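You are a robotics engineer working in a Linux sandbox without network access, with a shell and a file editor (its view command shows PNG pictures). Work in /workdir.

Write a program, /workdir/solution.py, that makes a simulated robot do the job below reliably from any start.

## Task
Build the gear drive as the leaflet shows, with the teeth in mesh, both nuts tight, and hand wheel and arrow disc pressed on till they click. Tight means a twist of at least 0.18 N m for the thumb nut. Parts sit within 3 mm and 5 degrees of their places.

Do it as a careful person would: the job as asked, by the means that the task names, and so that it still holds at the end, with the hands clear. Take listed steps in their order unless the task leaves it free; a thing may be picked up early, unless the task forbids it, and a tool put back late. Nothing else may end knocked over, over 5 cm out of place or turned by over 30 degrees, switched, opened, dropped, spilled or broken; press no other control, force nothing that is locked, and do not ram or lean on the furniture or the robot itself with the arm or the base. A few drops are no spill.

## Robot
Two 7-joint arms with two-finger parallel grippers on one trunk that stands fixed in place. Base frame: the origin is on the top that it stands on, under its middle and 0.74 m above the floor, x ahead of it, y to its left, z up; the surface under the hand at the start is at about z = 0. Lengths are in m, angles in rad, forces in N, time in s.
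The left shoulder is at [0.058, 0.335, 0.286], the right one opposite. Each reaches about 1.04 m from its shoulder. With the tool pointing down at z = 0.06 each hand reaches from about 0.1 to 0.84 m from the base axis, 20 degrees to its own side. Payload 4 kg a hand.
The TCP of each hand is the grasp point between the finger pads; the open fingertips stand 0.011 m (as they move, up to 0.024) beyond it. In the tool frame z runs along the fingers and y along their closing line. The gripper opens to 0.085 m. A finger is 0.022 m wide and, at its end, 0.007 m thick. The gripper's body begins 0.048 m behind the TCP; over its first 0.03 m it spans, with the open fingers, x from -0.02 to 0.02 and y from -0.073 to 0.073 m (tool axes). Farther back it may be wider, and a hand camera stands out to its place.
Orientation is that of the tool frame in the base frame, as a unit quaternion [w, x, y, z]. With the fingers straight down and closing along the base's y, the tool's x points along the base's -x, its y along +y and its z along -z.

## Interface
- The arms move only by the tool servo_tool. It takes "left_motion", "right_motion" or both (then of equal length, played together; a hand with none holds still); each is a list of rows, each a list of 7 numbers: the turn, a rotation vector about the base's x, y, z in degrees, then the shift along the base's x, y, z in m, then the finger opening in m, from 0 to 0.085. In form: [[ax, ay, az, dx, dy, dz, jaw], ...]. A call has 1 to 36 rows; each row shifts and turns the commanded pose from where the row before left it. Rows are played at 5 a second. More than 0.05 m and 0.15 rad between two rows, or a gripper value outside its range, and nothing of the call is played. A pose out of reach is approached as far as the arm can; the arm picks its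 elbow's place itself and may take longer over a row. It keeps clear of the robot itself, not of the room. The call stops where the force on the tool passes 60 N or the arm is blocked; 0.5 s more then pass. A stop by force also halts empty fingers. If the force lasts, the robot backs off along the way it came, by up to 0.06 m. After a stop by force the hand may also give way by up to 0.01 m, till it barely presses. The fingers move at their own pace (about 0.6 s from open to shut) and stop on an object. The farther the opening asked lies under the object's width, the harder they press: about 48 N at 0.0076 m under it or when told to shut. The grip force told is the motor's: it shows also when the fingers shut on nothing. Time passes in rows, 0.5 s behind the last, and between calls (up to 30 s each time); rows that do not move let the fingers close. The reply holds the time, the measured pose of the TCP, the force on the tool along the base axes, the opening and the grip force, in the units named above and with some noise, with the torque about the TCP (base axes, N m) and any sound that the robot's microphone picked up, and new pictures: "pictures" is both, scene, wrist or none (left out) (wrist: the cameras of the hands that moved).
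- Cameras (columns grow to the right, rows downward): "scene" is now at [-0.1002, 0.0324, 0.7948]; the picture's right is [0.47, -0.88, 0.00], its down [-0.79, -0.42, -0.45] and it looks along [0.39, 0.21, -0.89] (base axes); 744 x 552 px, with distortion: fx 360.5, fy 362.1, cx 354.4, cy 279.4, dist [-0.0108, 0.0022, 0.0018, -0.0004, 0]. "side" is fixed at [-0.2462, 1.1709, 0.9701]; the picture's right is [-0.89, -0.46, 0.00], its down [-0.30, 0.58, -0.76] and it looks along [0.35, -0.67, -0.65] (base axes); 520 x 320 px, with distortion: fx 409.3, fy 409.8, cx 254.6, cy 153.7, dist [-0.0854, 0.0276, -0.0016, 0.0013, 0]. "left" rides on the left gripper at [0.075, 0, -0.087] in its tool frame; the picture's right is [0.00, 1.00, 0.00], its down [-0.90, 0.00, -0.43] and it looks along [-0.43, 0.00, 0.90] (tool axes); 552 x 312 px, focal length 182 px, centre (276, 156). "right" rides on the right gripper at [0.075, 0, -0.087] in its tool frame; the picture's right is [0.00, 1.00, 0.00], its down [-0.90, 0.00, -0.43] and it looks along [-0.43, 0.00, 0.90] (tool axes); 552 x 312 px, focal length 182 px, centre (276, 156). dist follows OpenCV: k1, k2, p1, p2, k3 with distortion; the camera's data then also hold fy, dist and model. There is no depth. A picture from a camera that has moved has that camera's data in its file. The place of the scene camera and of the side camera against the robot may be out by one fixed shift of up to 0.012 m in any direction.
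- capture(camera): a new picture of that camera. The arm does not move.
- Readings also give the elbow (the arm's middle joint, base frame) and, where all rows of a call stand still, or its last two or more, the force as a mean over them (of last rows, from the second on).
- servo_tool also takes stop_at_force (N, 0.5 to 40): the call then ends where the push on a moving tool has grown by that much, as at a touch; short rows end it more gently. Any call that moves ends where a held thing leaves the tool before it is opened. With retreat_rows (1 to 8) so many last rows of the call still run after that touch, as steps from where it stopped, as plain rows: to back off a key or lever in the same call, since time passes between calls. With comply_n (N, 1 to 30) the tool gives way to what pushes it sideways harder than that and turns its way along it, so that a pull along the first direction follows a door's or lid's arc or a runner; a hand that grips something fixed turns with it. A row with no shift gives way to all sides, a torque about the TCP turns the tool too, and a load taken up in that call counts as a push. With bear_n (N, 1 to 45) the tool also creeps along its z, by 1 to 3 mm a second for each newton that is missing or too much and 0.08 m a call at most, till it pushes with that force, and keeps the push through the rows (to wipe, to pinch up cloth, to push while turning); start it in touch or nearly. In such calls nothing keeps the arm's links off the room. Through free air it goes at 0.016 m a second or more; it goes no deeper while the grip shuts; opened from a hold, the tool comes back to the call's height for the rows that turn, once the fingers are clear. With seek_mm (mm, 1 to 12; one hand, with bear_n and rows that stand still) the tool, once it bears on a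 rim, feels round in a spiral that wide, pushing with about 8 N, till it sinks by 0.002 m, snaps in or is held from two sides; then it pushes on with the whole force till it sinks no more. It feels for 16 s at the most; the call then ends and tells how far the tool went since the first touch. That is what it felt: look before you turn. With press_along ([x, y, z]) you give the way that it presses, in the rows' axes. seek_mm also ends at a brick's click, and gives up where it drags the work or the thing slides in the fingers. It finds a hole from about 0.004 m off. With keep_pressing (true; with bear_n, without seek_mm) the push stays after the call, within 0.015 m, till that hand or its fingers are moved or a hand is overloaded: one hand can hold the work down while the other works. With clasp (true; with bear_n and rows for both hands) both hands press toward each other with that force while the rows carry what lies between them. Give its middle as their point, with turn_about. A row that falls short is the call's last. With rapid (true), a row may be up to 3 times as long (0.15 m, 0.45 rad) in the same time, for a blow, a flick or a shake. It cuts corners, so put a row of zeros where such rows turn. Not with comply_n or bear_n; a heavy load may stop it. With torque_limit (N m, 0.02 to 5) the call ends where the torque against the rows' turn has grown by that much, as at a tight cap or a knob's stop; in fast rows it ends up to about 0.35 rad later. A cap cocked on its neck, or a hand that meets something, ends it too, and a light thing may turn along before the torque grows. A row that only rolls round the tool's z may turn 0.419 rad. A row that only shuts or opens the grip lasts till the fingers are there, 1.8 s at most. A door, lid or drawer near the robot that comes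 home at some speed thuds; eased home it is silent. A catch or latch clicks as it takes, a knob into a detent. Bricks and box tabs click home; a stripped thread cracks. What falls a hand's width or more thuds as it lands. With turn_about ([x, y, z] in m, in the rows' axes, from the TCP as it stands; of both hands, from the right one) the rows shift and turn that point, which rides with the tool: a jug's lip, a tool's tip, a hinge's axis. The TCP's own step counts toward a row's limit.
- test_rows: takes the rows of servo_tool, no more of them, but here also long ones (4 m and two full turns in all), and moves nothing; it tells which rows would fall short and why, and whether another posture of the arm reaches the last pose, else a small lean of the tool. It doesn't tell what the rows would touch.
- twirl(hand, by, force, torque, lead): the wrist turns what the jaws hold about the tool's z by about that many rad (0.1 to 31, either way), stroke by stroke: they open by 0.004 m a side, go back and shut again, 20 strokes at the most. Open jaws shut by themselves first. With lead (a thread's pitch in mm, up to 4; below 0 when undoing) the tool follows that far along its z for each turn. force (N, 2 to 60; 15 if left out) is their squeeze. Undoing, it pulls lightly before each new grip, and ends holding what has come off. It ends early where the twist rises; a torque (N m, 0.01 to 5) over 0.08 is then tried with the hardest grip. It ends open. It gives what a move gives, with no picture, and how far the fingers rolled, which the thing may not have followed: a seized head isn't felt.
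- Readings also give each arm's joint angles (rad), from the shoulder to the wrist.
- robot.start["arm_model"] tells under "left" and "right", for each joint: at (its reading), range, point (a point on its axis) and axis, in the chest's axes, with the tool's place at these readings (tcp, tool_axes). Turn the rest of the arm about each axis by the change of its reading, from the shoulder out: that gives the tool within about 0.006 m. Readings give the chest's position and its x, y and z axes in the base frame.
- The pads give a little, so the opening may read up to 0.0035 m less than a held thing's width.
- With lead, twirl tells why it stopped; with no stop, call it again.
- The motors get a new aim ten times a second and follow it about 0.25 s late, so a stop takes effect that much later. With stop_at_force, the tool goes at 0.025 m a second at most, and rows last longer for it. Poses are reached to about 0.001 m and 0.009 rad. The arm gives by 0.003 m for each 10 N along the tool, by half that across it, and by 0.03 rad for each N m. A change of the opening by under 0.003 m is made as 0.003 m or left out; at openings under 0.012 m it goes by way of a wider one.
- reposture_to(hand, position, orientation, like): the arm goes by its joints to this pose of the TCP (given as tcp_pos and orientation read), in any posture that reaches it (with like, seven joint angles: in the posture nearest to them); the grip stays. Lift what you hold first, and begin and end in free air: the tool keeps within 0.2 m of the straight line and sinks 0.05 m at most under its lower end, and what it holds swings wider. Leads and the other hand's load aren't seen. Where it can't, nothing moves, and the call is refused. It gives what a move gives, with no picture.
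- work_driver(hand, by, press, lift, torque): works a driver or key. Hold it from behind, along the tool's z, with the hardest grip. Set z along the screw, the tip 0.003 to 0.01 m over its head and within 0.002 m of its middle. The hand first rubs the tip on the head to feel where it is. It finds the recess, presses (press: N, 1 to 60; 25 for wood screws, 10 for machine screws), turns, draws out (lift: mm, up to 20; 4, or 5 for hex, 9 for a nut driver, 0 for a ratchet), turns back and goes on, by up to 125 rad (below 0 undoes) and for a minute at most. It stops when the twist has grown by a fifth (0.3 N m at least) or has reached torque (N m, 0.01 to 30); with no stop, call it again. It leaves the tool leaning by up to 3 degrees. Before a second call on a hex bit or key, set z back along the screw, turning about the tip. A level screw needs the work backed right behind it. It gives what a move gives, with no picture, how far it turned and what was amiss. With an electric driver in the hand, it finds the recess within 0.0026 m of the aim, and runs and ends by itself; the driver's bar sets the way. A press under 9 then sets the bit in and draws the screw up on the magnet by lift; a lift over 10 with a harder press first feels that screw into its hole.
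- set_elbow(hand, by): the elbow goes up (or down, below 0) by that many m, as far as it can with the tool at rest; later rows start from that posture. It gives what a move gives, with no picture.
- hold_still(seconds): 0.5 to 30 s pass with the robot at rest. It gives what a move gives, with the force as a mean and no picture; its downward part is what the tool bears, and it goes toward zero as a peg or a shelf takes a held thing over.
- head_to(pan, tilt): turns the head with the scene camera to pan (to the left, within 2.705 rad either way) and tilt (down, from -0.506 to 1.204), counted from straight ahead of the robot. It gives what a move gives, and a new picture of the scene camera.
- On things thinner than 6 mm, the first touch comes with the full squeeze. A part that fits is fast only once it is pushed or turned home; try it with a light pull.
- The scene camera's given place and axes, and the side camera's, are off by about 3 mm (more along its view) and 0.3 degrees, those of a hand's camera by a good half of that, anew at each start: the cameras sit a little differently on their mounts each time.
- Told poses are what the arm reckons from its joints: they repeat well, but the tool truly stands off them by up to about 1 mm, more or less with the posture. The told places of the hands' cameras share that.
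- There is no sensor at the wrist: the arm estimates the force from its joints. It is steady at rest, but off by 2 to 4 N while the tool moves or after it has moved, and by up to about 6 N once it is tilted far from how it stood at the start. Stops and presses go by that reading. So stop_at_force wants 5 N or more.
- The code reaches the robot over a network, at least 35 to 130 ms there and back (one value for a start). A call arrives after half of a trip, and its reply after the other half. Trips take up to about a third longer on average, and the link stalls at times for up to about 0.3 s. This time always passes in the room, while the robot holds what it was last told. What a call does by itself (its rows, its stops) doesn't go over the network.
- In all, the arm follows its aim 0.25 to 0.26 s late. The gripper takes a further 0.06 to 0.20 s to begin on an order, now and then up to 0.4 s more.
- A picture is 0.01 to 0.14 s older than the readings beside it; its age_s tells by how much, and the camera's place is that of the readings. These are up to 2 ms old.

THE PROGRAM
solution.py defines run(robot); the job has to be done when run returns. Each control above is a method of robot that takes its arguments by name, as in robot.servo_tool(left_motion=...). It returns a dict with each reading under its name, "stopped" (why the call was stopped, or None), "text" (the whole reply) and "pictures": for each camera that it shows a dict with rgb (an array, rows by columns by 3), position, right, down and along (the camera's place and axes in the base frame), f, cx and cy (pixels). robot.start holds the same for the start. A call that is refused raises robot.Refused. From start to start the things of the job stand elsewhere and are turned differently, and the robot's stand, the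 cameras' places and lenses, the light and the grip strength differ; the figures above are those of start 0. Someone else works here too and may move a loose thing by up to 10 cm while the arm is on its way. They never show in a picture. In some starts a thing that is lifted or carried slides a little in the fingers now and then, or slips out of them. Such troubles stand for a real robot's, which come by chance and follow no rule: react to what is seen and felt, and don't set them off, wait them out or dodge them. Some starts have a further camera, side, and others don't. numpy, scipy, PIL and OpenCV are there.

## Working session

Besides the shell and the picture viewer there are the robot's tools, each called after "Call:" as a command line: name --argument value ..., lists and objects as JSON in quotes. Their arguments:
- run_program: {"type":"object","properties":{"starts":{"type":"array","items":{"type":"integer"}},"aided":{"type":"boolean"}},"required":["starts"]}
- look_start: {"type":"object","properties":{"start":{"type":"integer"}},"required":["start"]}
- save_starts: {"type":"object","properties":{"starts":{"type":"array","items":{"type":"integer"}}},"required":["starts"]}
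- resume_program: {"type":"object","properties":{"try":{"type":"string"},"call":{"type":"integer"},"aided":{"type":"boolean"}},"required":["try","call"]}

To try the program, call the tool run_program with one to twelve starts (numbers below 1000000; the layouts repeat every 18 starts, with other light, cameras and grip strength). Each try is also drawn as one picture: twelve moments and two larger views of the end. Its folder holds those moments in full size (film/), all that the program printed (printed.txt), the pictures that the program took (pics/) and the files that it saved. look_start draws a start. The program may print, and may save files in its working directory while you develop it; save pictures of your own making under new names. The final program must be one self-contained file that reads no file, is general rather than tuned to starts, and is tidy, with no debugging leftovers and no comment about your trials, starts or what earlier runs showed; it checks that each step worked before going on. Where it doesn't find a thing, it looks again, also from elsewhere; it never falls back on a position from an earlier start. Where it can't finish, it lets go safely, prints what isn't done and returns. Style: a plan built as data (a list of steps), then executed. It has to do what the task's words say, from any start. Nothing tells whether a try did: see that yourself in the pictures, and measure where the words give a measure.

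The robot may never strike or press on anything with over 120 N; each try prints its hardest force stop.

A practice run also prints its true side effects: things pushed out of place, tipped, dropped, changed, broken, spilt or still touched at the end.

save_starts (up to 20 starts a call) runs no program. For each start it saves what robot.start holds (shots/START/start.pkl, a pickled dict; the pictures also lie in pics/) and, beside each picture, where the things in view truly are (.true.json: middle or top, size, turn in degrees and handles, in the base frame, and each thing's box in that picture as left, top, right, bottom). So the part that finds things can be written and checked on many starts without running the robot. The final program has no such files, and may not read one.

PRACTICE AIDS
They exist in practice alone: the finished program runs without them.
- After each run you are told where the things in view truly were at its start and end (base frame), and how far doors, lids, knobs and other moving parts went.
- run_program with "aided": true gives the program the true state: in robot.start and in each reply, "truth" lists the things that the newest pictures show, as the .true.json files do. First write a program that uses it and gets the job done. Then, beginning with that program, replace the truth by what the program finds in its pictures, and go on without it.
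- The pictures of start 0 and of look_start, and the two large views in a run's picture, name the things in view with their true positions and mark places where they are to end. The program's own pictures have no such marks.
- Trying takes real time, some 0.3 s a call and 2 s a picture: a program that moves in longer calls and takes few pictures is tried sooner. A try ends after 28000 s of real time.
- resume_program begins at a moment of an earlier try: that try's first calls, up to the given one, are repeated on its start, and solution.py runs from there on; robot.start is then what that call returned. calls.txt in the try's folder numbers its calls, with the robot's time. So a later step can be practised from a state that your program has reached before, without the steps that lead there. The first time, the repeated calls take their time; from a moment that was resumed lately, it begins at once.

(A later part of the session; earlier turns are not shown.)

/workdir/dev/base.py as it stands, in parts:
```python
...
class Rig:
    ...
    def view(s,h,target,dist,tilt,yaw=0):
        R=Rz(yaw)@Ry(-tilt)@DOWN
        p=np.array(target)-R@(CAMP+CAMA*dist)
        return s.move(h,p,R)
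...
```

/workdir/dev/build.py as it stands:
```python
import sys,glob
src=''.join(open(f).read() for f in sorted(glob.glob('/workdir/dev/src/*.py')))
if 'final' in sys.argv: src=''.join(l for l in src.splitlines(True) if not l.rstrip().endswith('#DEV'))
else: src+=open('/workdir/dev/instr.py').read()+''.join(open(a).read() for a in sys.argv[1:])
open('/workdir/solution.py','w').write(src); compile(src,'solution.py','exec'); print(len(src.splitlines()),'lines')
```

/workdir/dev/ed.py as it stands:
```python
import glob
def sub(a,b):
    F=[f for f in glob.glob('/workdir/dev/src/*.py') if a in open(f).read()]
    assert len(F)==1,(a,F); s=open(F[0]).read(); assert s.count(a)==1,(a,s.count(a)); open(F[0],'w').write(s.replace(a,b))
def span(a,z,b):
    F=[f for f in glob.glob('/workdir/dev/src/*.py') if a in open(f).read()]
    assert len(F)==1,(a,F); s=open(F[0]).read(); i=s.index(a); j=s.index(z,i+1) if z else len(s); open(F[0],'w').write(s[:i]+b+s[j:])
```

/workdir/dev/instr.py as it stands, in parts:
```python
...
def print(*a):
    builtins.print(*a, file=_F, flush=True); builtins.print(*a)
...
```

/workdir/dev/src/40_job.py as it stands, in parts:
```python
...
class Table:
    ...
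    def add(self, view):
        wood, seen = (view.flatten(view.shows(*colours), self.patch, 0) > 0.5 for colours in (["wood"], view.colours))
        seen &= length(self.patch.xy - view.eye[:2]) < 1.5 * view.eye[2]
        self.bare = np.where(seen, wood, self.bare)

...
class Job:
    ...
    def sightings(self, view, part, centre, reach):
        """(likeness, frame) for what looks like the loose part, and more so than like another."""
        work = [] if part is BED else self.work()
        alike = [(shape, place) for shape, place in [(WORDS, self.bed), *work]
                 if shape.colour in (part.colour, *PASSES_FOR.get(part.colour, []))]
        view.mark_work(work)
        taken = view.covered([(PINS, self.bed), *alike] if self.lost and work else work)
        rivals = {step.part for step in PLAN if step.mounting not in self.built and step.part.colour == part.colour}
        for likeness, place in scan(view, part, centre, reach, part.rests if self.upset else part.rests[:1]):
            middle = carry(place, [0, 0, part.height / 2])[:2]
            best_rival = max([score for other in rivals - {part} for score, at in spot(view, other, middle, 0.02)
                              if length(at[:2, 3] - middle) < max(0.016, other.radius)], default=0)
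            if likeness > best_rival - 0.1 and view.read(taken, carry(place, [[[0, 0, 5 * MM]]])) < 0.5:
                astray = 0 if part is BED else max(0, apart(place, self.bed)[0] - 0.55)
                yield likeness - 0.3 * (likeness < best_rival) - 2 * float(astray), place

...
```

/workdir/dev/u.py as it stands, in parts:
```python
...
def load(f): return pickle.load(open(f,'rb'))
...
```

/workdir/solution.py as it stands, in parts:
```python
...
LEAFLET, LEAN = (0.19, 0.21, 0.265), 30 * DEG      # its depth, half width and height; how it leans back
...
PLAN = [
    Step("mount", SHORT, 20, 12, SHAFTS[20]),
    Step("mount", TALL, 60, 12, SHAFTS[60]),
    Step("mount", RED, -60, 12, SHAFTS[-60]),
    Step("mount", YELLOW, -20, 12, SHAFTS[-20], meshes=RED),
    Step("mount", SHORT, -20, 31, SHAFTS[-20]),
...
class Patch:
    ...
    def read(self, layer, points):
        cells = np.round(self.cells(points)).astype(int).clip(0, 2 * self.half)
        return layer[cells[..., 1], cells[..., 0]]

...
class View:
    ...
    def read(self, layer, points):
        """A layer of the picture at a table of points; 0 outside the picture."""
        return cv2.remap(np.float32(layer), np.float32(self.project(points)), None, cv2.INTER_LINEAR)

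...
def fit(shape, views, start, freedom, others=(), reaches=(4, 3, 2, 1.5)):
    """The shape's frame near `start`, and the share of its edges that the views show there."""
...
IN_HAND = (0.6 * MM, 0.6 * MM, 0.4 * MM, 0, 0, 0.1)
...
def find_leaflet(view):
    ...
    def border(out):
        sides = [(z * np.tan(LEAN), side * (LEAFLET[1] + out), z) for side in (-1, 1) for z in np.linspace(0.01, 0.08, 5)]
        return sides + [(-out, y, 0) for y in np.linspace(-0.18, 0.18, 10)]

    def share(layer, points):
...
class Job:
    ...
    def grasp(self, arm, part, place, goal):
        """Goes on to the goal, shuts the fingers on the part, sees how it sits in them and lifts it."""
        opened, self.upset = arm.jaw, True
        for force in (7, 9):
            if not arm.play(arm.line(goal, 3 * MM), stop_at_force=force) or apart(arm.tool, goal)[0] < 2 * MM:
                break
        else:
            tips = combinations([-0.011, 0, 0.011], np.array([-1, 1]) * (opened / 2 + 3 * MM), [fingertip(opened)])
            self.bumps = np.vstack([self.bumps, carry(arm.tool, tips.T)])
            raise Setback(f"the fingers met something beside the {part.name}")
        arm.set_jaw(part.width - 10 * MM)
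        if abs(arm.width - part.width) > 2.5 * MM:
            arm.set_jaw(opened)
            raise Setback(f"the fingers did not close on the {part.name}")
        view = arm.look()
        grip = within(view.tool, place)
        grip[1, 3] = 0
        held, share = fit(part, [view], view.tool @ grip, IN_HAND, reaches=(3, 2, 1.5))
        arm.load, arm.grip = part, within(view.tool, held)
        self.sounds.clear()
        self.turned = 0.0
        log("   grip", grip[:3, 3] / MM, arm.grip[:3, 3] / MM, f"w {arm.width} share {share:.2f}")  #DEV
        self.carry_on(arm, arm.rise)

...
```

```bash
cd /workdir; for r in 032_start319 029_start303 028_start215; do echo "#### $r"; awk '/== mount the thumb nut/{on=1} /== tighten/{on=0} on' runs/$r/log.txt | cut -c1-170 | grep -E "==|lowered|vs truth|bed check|grip|at " | head -70; done
```

```text
#### 032_start319
[  579 c302 p78] == mount the thumb nut at -110 mm
[  599 c307 p78]    at left [ 276.4 -318.4  140. ] [18.  0.] cost 0.47 room 0.035
[  599 c308 p79]    resting level 0.005 flat 0.70 free 0.74 lean 1.4 [0.1 0.1 1.6]
[  609 c311 p79]    at left [ 209.5 -333.9   67.9] [180.   0.] cost 0.43 room 0.035
[  609 c312 p80]    resting level 0.005 flat 0.67 free 0.70 lean 2.0 [-0.   0.4 -0.3]
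[  609 c312 p80]    vs truth [-0.2  0.  -1.1] spin -0.0 lean 0/0 foot 0.005
[  613 c315 p81]    grip [-0.5  0.  28. ] [-0.4 -0.  27.9] w 0.026 share 0.66
[  619 c319 p81]    at left [ 195.9 -136.7   98.9] [-192.9    0. ] cost 0.04 room 0.035
[  619 c320 p82]    grip check [ 0. -0. -0.] 0.0 w 0.026 share 0.79 slid [ 0.1 -0.  -0.1] 0.80
[  619 c320 p82]    vs truth [-0.2  0.2 -1. ] spin 0.0 lean 0/0 foot 0.071
[  619 c320 p82]    bed check [ 0.  -0.1] 0.12 share 0.61
[  623 c322 p82]    lowered gap -0.7 [-0.   0.3]
[  626 c325 p83]    vs truth [-0.2  0.3  0.3] spin 0.0 lean 0/0 foot 0.055
[  785 c418 p85] == mount the thumb nut at +110 mm
[  802 c423 p85]    at right [ 152.7 -407.4  138.9] [126.  20.] cost 2.91 room 0.035
[  802 c424 p86]    resting level 0.0 flat 0.87 free 0.87 lean 1.6 [ 0.5 -0.5  0.7]
[  808 c427 p86]    at right [ 163.8 -415.1   62.2] [126.  30.] cost 1.37 room 0.035
[  808 c428 p87]    resting level 0.0 flat 0.77 free 0.79 lean 1.0 [-0.2  0.  -0.4]
[  808 c428 p87]    vs truth [ 0.6 -1.8 -1.1] spin -0.0 lean 0/0 foot 0.0
[  813 c431 p88]    grip [ 8.3  0.  31.7] [ 8.5 -0.3 31.6] w 0.0257 share 0.62
[  824 c435 p88]    at right [ 403.6 -182.8  102.6] [347.1  29.9] cost 0.37 room 0.035
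[  824 c436 p89]    grip check [-0.1 -0.  -0.1] 0.0 w 0.0257 share 0.74 slid [ 0.6 -0.  -1.1] 0.75
[  824 c436 p89]    vs truth [0.7 1.6 0.2] spin -0.0 lean 1/0 foot 0.07
[  824 c436 p89]    bed check [0.9 1.4] 0.18 share 0.44
[  827 c438 p89]    lowered gap 5.7 [-0.   0.1]
[  828 c439 p89]    lowered gap 5.9 [0.1 0.3]
[  829 c441 p90]    grip check [-0.   0.  -0.1] 0.0 w 0.0257 share 0.73 slid [ 0.6 -0.  -1. ] 0.74
[  829 c441 p90]    vs truth [1.1 1.7 0.7] spin 0.0 lean 1/0 foot 0.07
[  829 c441 p90]    bed check [1.2 0.7] -0.24 share 0.58
[  832 c443 p90]    lowered gap 6.7 [1.5 0.7]
[  833 c444 p90]    lowered gap 6.4 [1.2 0.2]
[  834 c446 p91]    grip check [-0.1 -0.  -0.1] 0.0 w 0.0257 share 0.73 slid [ 0.5 -0.  -1.1] 0.75
[  834 c446 p91]    vs truth [1.2 2.2 0.5] spin -0.0 lean 1/2 foot 0.07
[  834 c446 p91]    bed check [0.5 0.7] -0.29 share 0.68
[  837 c448 p91]    lowered gap 5.3 [-1.1  0. ]
[  838 c449 p91]    lowered gap 5.5 [-1.1  0.2]
[  839 c451 p92]    grip check [-0.1 -0.  -0.1] 0.0 w 0.0257 share 0.71 slid [ 0.6 -0.  -1.1] 0.73
[  839 c451 p92]    vs truth [1.1 1.5 0.2] spin -0.0 lean 1/3 foot 0.069
[  839 c451 p92]    bed check [0.3 0.4] -0.29 share 0.65
[  842 c453 p92]    lowered gap 6.4 [-0.1  0.5]
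[  843 c454 p92]    lowered gap 6.3 [-0.   0.6]
[  844 c456 p93]    grip check [-0.1  0.  -0. ] 0.0 w 0.0257 share 0.65 slid [ 0.5 -0.  -1.1] 0.66
[  844 c456 p93]    vs truth [1.8 1.1 0.8] spin 0.0 lean 1/3 foot 0.069
[  844 c456 p93]    bed check [0.3 0.2] -0.10 share 0.66
[  847 c458 p93]    lowered gap 6.5 [ 1.8 -1.3]
[  848 c459 p93]    lowered gap 6.4 [ 0.7 -1.3]
[  849 c461 p94]    grip check [-0. -0. -0.] 0.0 w 0.0257 share 0.62 slid [ 0.6 -0.  -1.1] 0.63
[  849 c461 p94]    vs truth [1.9 1.2 0.3] spin -0.0 lean 1/4 foot 0.069
[  849 c461 p94]    bed check [0.  0.2] -0.16 share 0.67
[  852 c463 p94]    lowered gap 5.8 [-0.1  0.7]
[  853 c464 p94]    lowered gap 6.0 [-0.1  1. ]
[  854 c466 p95]    grip check [-0. -0. -0.] 0.0 w 0.0257 share 0.60 slid [ 0.6 -0.  -1. ] 0.60
[  854 c466 p95]    vs truth [1.2 1.5 0.4] spin 0.0 lean 1/4 foot 0.069
[  854 c466 p95]    bed check [0.1 0.2] -0.15 share 0.69
[  857 c468 p95]    lowered gap 5.3 [-1.2 -1.2]
[  858 c469 p95]    lowered gap 5.3 [-0.8 -0.9]
[  859 c471 p96]    grip check [-0.  0. -0.] 0.0 w 0.0257 share 0.60 slid [-0.   0.  -0.1] 0.61
[  859 c471 p96]    vs truth [1.9 1.2 0.5] spin -0.0 lean 1/5 foot 0.069
[  859 c471 p96]    bed check [-0.1  0.1] -0.05 share 0.72
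[  862 c473 p96]    lowered gap 6.2 [ 1.9 -0. ]
[  863 c474 p96]    lowered gap 6.1 [1.8 0.2]
[  864 c476 p97]    grip check [-0.1  0.  -0. ] 0.0 w 0.0257 share 0.56 slid [ 0.5 -0.  -1.1] 0.57
[  864 c476 p97]    vs truth [2.1 1.5 0.5] spin 0.0 lean 1/6 foot 0.069
[  864 c476 p97]    bed check [-0.2  0. ] -0.08 share 0.69
[  867 c478 p97]    lowered gap 1.3 [-1.8 -0.3]
[  869 c481 p98]    vs truth [ 3.8  0.6 -0. ] spin 0.0 lean 0/0 foot 0.055
#### 029_start303
[  557 c292 p75] == mount the thumb nut at -110 mm
[  577 c297 p75]    at left [ 244.3 -333.   139.8] [18.  0.] cost 0.47 room 0.035
[  577 c298 p76]    resting level 0.0 flat 0.88 free 0.91 lean 1.9 [0.1 0.4 0.4]
[  583 c301 p76]    at left [ 190.8 -342.5   63.6] [ 18. -15.] cost 0.75 room 0.035
[  583 c302 p77]    resting level 0.0 flat 0.81 free 0.82 lean 0.8 [ 0.  -0.1 -0.9]
[  583 c302 p77]    vs truth [ 0.5 -0.3 -1. ] spin -0.0 lean 0/0 foot 0.0
[  587 c305 p78]    grip [-2.2  0.  29.8] [-1.9  0.1 29.8] w 0.026 share 0.70
[  594 c309 p78]    at left [ 236.6 -122.   100.3] [346.9 -15.1] cost 0.08 room 0.035
[  594 c310 p79]    grip check [ 0.1 -0.1  0. ] 0.0 w 0.026 share 0.61 slid [ 0.3 -0.1 -0. ] 0.61
[  594 c310 p79]    vs truth [ 0.2 -0.4 -0.8] spin -0.0 lean 0/0 foot 0.071
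[  594 c310 p79]    bed check [-0.1 -0.2] 0.05 share 0.67
[  597 c312 p79]    lowered gap 3.6 [ 0.2 -0.1]
[  599 c313 p79]    lowered gap 3.9 [ 0.2 -0.1]
[  600 c315 p80]    grip check [ 0.  -0.1  0. ] 0.0 w 0.026 share 0.62 slid [-0.  -0.   0.1] 0.62
[  600 c315 p80]    vs truth [-0.1 -0.5 -0.1] spin -0.0 lean 0/0 foot 0.072
[  600 c315 p80]    bed check [ 0.5 -0.5] -0.16 share 0.56
[  603 c317 p80]    lowered gap 5.3 [ 1.2 -0.1]
[  604 c318 p80]    lowered gap 5.3 [ 1.3 -0.1]
[  605 c320 p81]    grip check [ 0.  -0.1  0. ] 0.0 w 0.026 share 0.62 slid [-0.  -0.   0.1] 0.62
[  605 c320 p81]    vs truth [ 0.2 -0.2 -0.8] spin 0.0 lean 0/0 foot 0.071
[  605 c320 p81]    bed check [ 0.2 -0. ] 0.24 share 0.91
[  608 c322 p81]    lowered gap 4.3 [-1.  0.]
[  610 c323 p81]    lowered gap 4.3 [-0.9  0.2]
[  610 c325 p82]    grip check [ 0. -0.  0.] 0.1 w 0.026 share 0.63 slid [-0. -0.  0.] 0.63
[  610 c325 p82]    vs truth [-0.2 -0.3 -0.9] spin 0.0 lean 0/0 foot 0.071
[  610 c325 p82]    bed check [-0.3 -0.3] -0.04 share 0.74
[  614 c327 p82]    lowered gap 3.7 [0.  0.4]
[  615 c328 p82]    lowered gap -0.6 [-0.2  0.8]
[  618 c331 p83]    vs truth [-0.1 -0.6 -0.5] spin -0.0 lean 0/0 foot 0.055
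[  759 c400 p85] == mount the thumb nut at +110 mm
[  767 c402 p85]    at left [ 215.4 -341.5  139.8] [126.   0.] cost 0.41 room 0.035
[  767 c403 p86]    resting level 0.005 flat 0.79 free 0.89 lean 4.7 [-0.5  0.8  0.3]
[  773 c406 p86]    at left [ 246.4 -377.2   68.7] [108. -15.] cost 0.55 room 0.035
[  773 c407 p87]    resting level 0.005 flat 0.76 free 0.77 lean 1.6 [ 0.2  0.4 -0.7]
[  773 c407 p87]    vs truth [ 0.2 -0.6 -0.8] spin -0.0 lean 0/0 foot 0.005
[  778 c410 p88]    grip [-5.7  0.  29.2] [-5.   0.1 29.5] w 0.026 share 0.66
[  784 c414 p88]    at left [ 442.5 -170.2  100.7] [166.7 -15.1] cost 0.16 room 0.035
[  784 c415 p89]    grip check [0.1 0.1 0.1] 0.0 w 0.026 share 0.57 slid [ 0.3  0.1 -0. ] 0.57
[  784 c415 p89]    vs truth [ 0.5 -0.5 -0.8] spin 0.0 lean 0/0 foot 0.071
[  784 c415 p89]    bed check [ 0.  -0.2] -0.14 share 0.90
[  788 c417 p89]    lowered gap 3.8 [-0.  -0.3]
[  789 c418 p89]    lowered gap -0.6 [0.3 0. ]
[  792 c421 p90]    vs truth [ 0.2 -0.2 -0.3] spin 0.0 lean 0/0 foot 0.055
#### 028_start215
[  391 c213 p55] == mount the thumb nut at -110 mm
[  407 c217 p55]    at left [ 284.8 -190.3  133.4] [250.6   0. ] cost 0.00 room 0.035
[  410 c220 p56]    at left [ 351.6 -180.6  120. ] [-109.6    0. ] cost 0.00 room 0.035
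[  413 c223 p57]    at left [ 238.5 -140.4  120. ] [-109.6    0. ] cost 0.00 room 0.035
[  419 c226 p58]    at left [ 239.9 -139.5  120. ] [70.4  0. ] cost 0.47 room 0.035
[  422 c229 p59]    at left [ 353.  -179.7  120. ] [70.4  0. ] cost 0.00 room 0.035
[  422 c230 p60]    vs truth [ 0.6  0.5 -0.5] spin 0.7 lean 0/0 foot 0.0
[  427 c232 p60]    at left [ 171.  -267.1  120. ] [ 72. -25.] cost 1.34 room 0.035
[  427 c233 p61]    resting level 0.0 flat 0.86 free 0.94 lean 4.2 [-0.4 -0.6  0.8]
[  436 c236 p61]    at left [ 163.3 -314.    63.7] [162.  15.] cost 0.74 room 0.035
[  436 c237 p62]    resting level 0.0 flat 0.76 free 0.78 lean 1.0 [ 0.2 -0.1  0. ]
[  436 c237 p62]    vs truth [ 0.3  0.1 -0.6] spin -0.0 lean 0/0 foot 0.0
[  440 c240 p63]    grip [ 5.2  0.  29. ] [ 5.4  0.  28.9] w 0.0256 share 0.78
[  447 c244 p63]    at left [ 402.5 -196.6  100.3] [520.7  14.9] cost 0.00 room 0.035
[  447 c245 p64]    grip check [ 0.1 -0.  -0.1] 0.0 w 0.0256 share 0.80 slid [ 0.4 -0.  -0.7] 0.82
[  447 c245 p64]    vs truth [ 0.7  0.1 -0.4] spin -0.0 lean 1/0 foot 0.071
[  447 c245 p64]    bed check [0.6 0.1] -0.19 share 0.57
[  450 c247 p64]    lowered gap 0.0 [-0.2  0.7]
[  453 c250 p65]    vs truth [ 0.1 -0.2 -0.3] spin -0.0 lean 0/0 foot 0.055
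[  595 c315 p67] == mount the thumb nut at +110 mm
[  612 c320 p67]    at right [ 142.8 -438.6  120. ] [108.  20.] cost 3.47 room 0.035
[  612 c321 p68]    resting level 0.0 flat 0.94 free 0.96 lean 1.5 [ 0.7 -2.   2. ]
[  620 c330 p68]    at right [ 149.  -422.9   55.3] [126.  45.] cost 3.24 room 0.035
[  620 c331 p69]    resting level 0.0 flat 0.79 free 0.80 lean 1.4 [-0.2 -0.2 -0.1]
[  620 c331 p69]    vs truth [ 0.5 -1.1 -0.6] spin -0.0 lean 0/0 foot 0.0
[  625 c334 p70]    grip [12.8  0.  28.8] [13.2  0.  28.8] w 0.026 share 0.73
[  632 c338 p70]    at right [ 202.8 -126.4  100.7] [520.6  44.9] cost 0.09 room 0.035
[  632 c339 p71]    grip check [ 0.1 -0.  -0.1] 0.0 w 0.026 share 0.72 slid [ 0. -0. -0.] 0.71
[  632 c339 p71]    vs truth [ 1.8 -1.  -0.7] spin 0.0 lean 0/1 foot 0.07
[  632 c339 p71]    bed check [0.7 0.2] 0.04 share 0.72
[  635 c341 p71]    lowered gap 5.3 [ 0.1 -0.2]
[  636 c342 p71]    lowered gap 4.9 [-0.1 -0.4]
[  637 c344 p72]    grip check [-0.2 -0.  -0.2] 0.0 w 0.026 share 0.65 slid [-0.2 -0.  -0.3] 0.65
[  637 c344 p72]    vs truth [ 1.6 -0.8 -0.8] spin 0.0 lean 1/3 foot 0.07
[  637 c344 p72]    bed check [0.1 0.1] -0.01 share 0.69
[  640 c346 p72]    lowered gap 5.3 [0.8 0.6]
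[  641 c347 p72]    lowered gap 4.8 [0.5 0.4]
[  642 c349 p73]    grip check [-0.4  0.  -0.2] 0.2 w 0.026 share 0.53 slid [ 0.3  0.  -1.8] 0.53
[  642 c349 p73]    vs truth [ 1.3 -0.3 -0.9] spin -0.0 lean 0/6 foot 0.069
[  642 c349 p73]    bed check [0.2 0. ] -0.02 share 0.71
[  645 c351 p73]    lowered gap 0.4 [-1.3  0. ]
[  648 c354 p74]    vs truth [ 0.3  0.4 -0.2] spin -0.0 lean 0/0 foot 0.055
```

```bash
cd /workdir; python - <<'E'
import json,glob,collections
c=collections.Counter()
for s in range(18):
    names=set()
    for f in glob.glob(f'shots/{s}/**/*.true.json',recursive=True):
        d=json.load(open(f))
        items=d if isinstance(d,list) else d.get('things',d)
        for t in items:
            names.add(t['name'] if isinstance(t,dict) else t)
    for n in names: c[n]+=1
print(c)
E
grep -n "" runs/033_start316/printed.txt | head -30
```

```text
Counter({'green double gear': 18, 'thumb nut': 18, 'tall spacer': 18, 'orange hand wheel': 18, 'yellow double gear': 18, 'red pinion': 18, 'black arrow disc': 18, 'blue gear': 18, 'short spacer': 18, 'bridge bar': 18, 'gear drive bed': 18, 'gear tray': 17, 'fittings tray': 17, 'gear drive leaflet': 17, 'teal t-shirt': 3})
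1:mount the thumb nut at +110 mm: the thumb nut does not go down
2:mount the thumb nut at +110 mm True
```

```bash
cd /workdir; python - <<'E'
import sys; sys.path.insert(0,'dev')
from ed import *
sub("""        rivals = {step.part for step in PLAN if step.mounting not in self.built and step.part.colour == part.colour}
""","""        rivals = {step.part for step in PLAN
                  if step.mounting not in self.built and step.part.colour == part.colour == "black"}
""")
E
python dev/build.py final
python - <<'E'
import ast,re,collections
src=open('/workdir/solution.py').read()
t=ast.parse(src)
words=collections.Counter(re.findall(r'[A-Za-z_]\w*',src))
defs=set()
for n in ast.walk(t):
    if isinstance(n,(ast.FunctionDef,ast.ClassDef)): defs.add(n.name)
    if isinstance(n,ast.Name) and isinstance(n.ctx,ast.Store): defs.add(n.id)
    if isinstance(n,ast.Attribute) and isinstance(n.ctx,ast.Store): defs.add(n.attr)
    if isinstance(n,ast.arg): defs.add(n.arg)
print('once:',[d for d in defs if words[d]<2])
# unused locals
for f in ast.walk(t):
    if isinstance(f,ast.FunctionDef):
        st={n.id for n in ast.walk(f) if isinstance(n,ast.Name) and isinstance(n.ctx,ast.Store)}|{a.arg for a in f.args.args}
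        ld={n.id for n in ast.walk(f) if isinstance(n,ast.Name) and isinstance(n.ctx,ast.Load)}
        u=st-ld-{'_','self'}
        if u: print(f.name,u)
print(max(map(len,src.splitlines())), [i+1 for i,l in enumerate(src.splitlines()) if len(l)>120])
print([l for l in src.splitlines() if re.search(r'\b(log|compare|keep|trace|truth|open)\(',l)])
E
```

```text
1672 lines
once: ['__str__']
grasp {'share'}
122 [568]
['# Hues as log(red / green) and log(blue / green), both counted from those of the wooden top.', '    light = np.log(rgb + 10)', '    colours = np.log(view.read(view.rgb, carry(bed, np.array(lines) * MM)) + 10)']
```

```bash
cd /workdir; python - <<'E'
import sys; sys.path.insert(0,'dev')
from ed import *
sub("""        held, share = fit(part, [view], view.tool @ grip, IN_HAND, reaches=(3, 2, 1.5))
        arm.load""","""        held, _ = fit(part, [view], view.tool @ grip, IN_HAND, reaches=(3, 2, 1.5))
        arm.load""")
sub("""f"w {arm.width} share {share:.2f}")  #DEV
        self.carry_on""","""f"w {arm.width}")  #DEV
        self.carry_on""")
sub("""        sides = [(z * np.tan(LEAN), side * (LEAFLET[1] + out), z) for side in (-1, 1) for z in np.linspace(0.01, 0.08, 5)]
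""","""        sides = [(z * np.tan(LEAN), side * (LEAFLET[1] + out), z)
                 for side in (-1, 1) for z in np.linspace(0.01, 0.08, 5)]
""")
E
python dev/build.py final; cp -r dev/src dev/src_034; cp solution.py dev/final_034.py
```

```text
1673 lines
```

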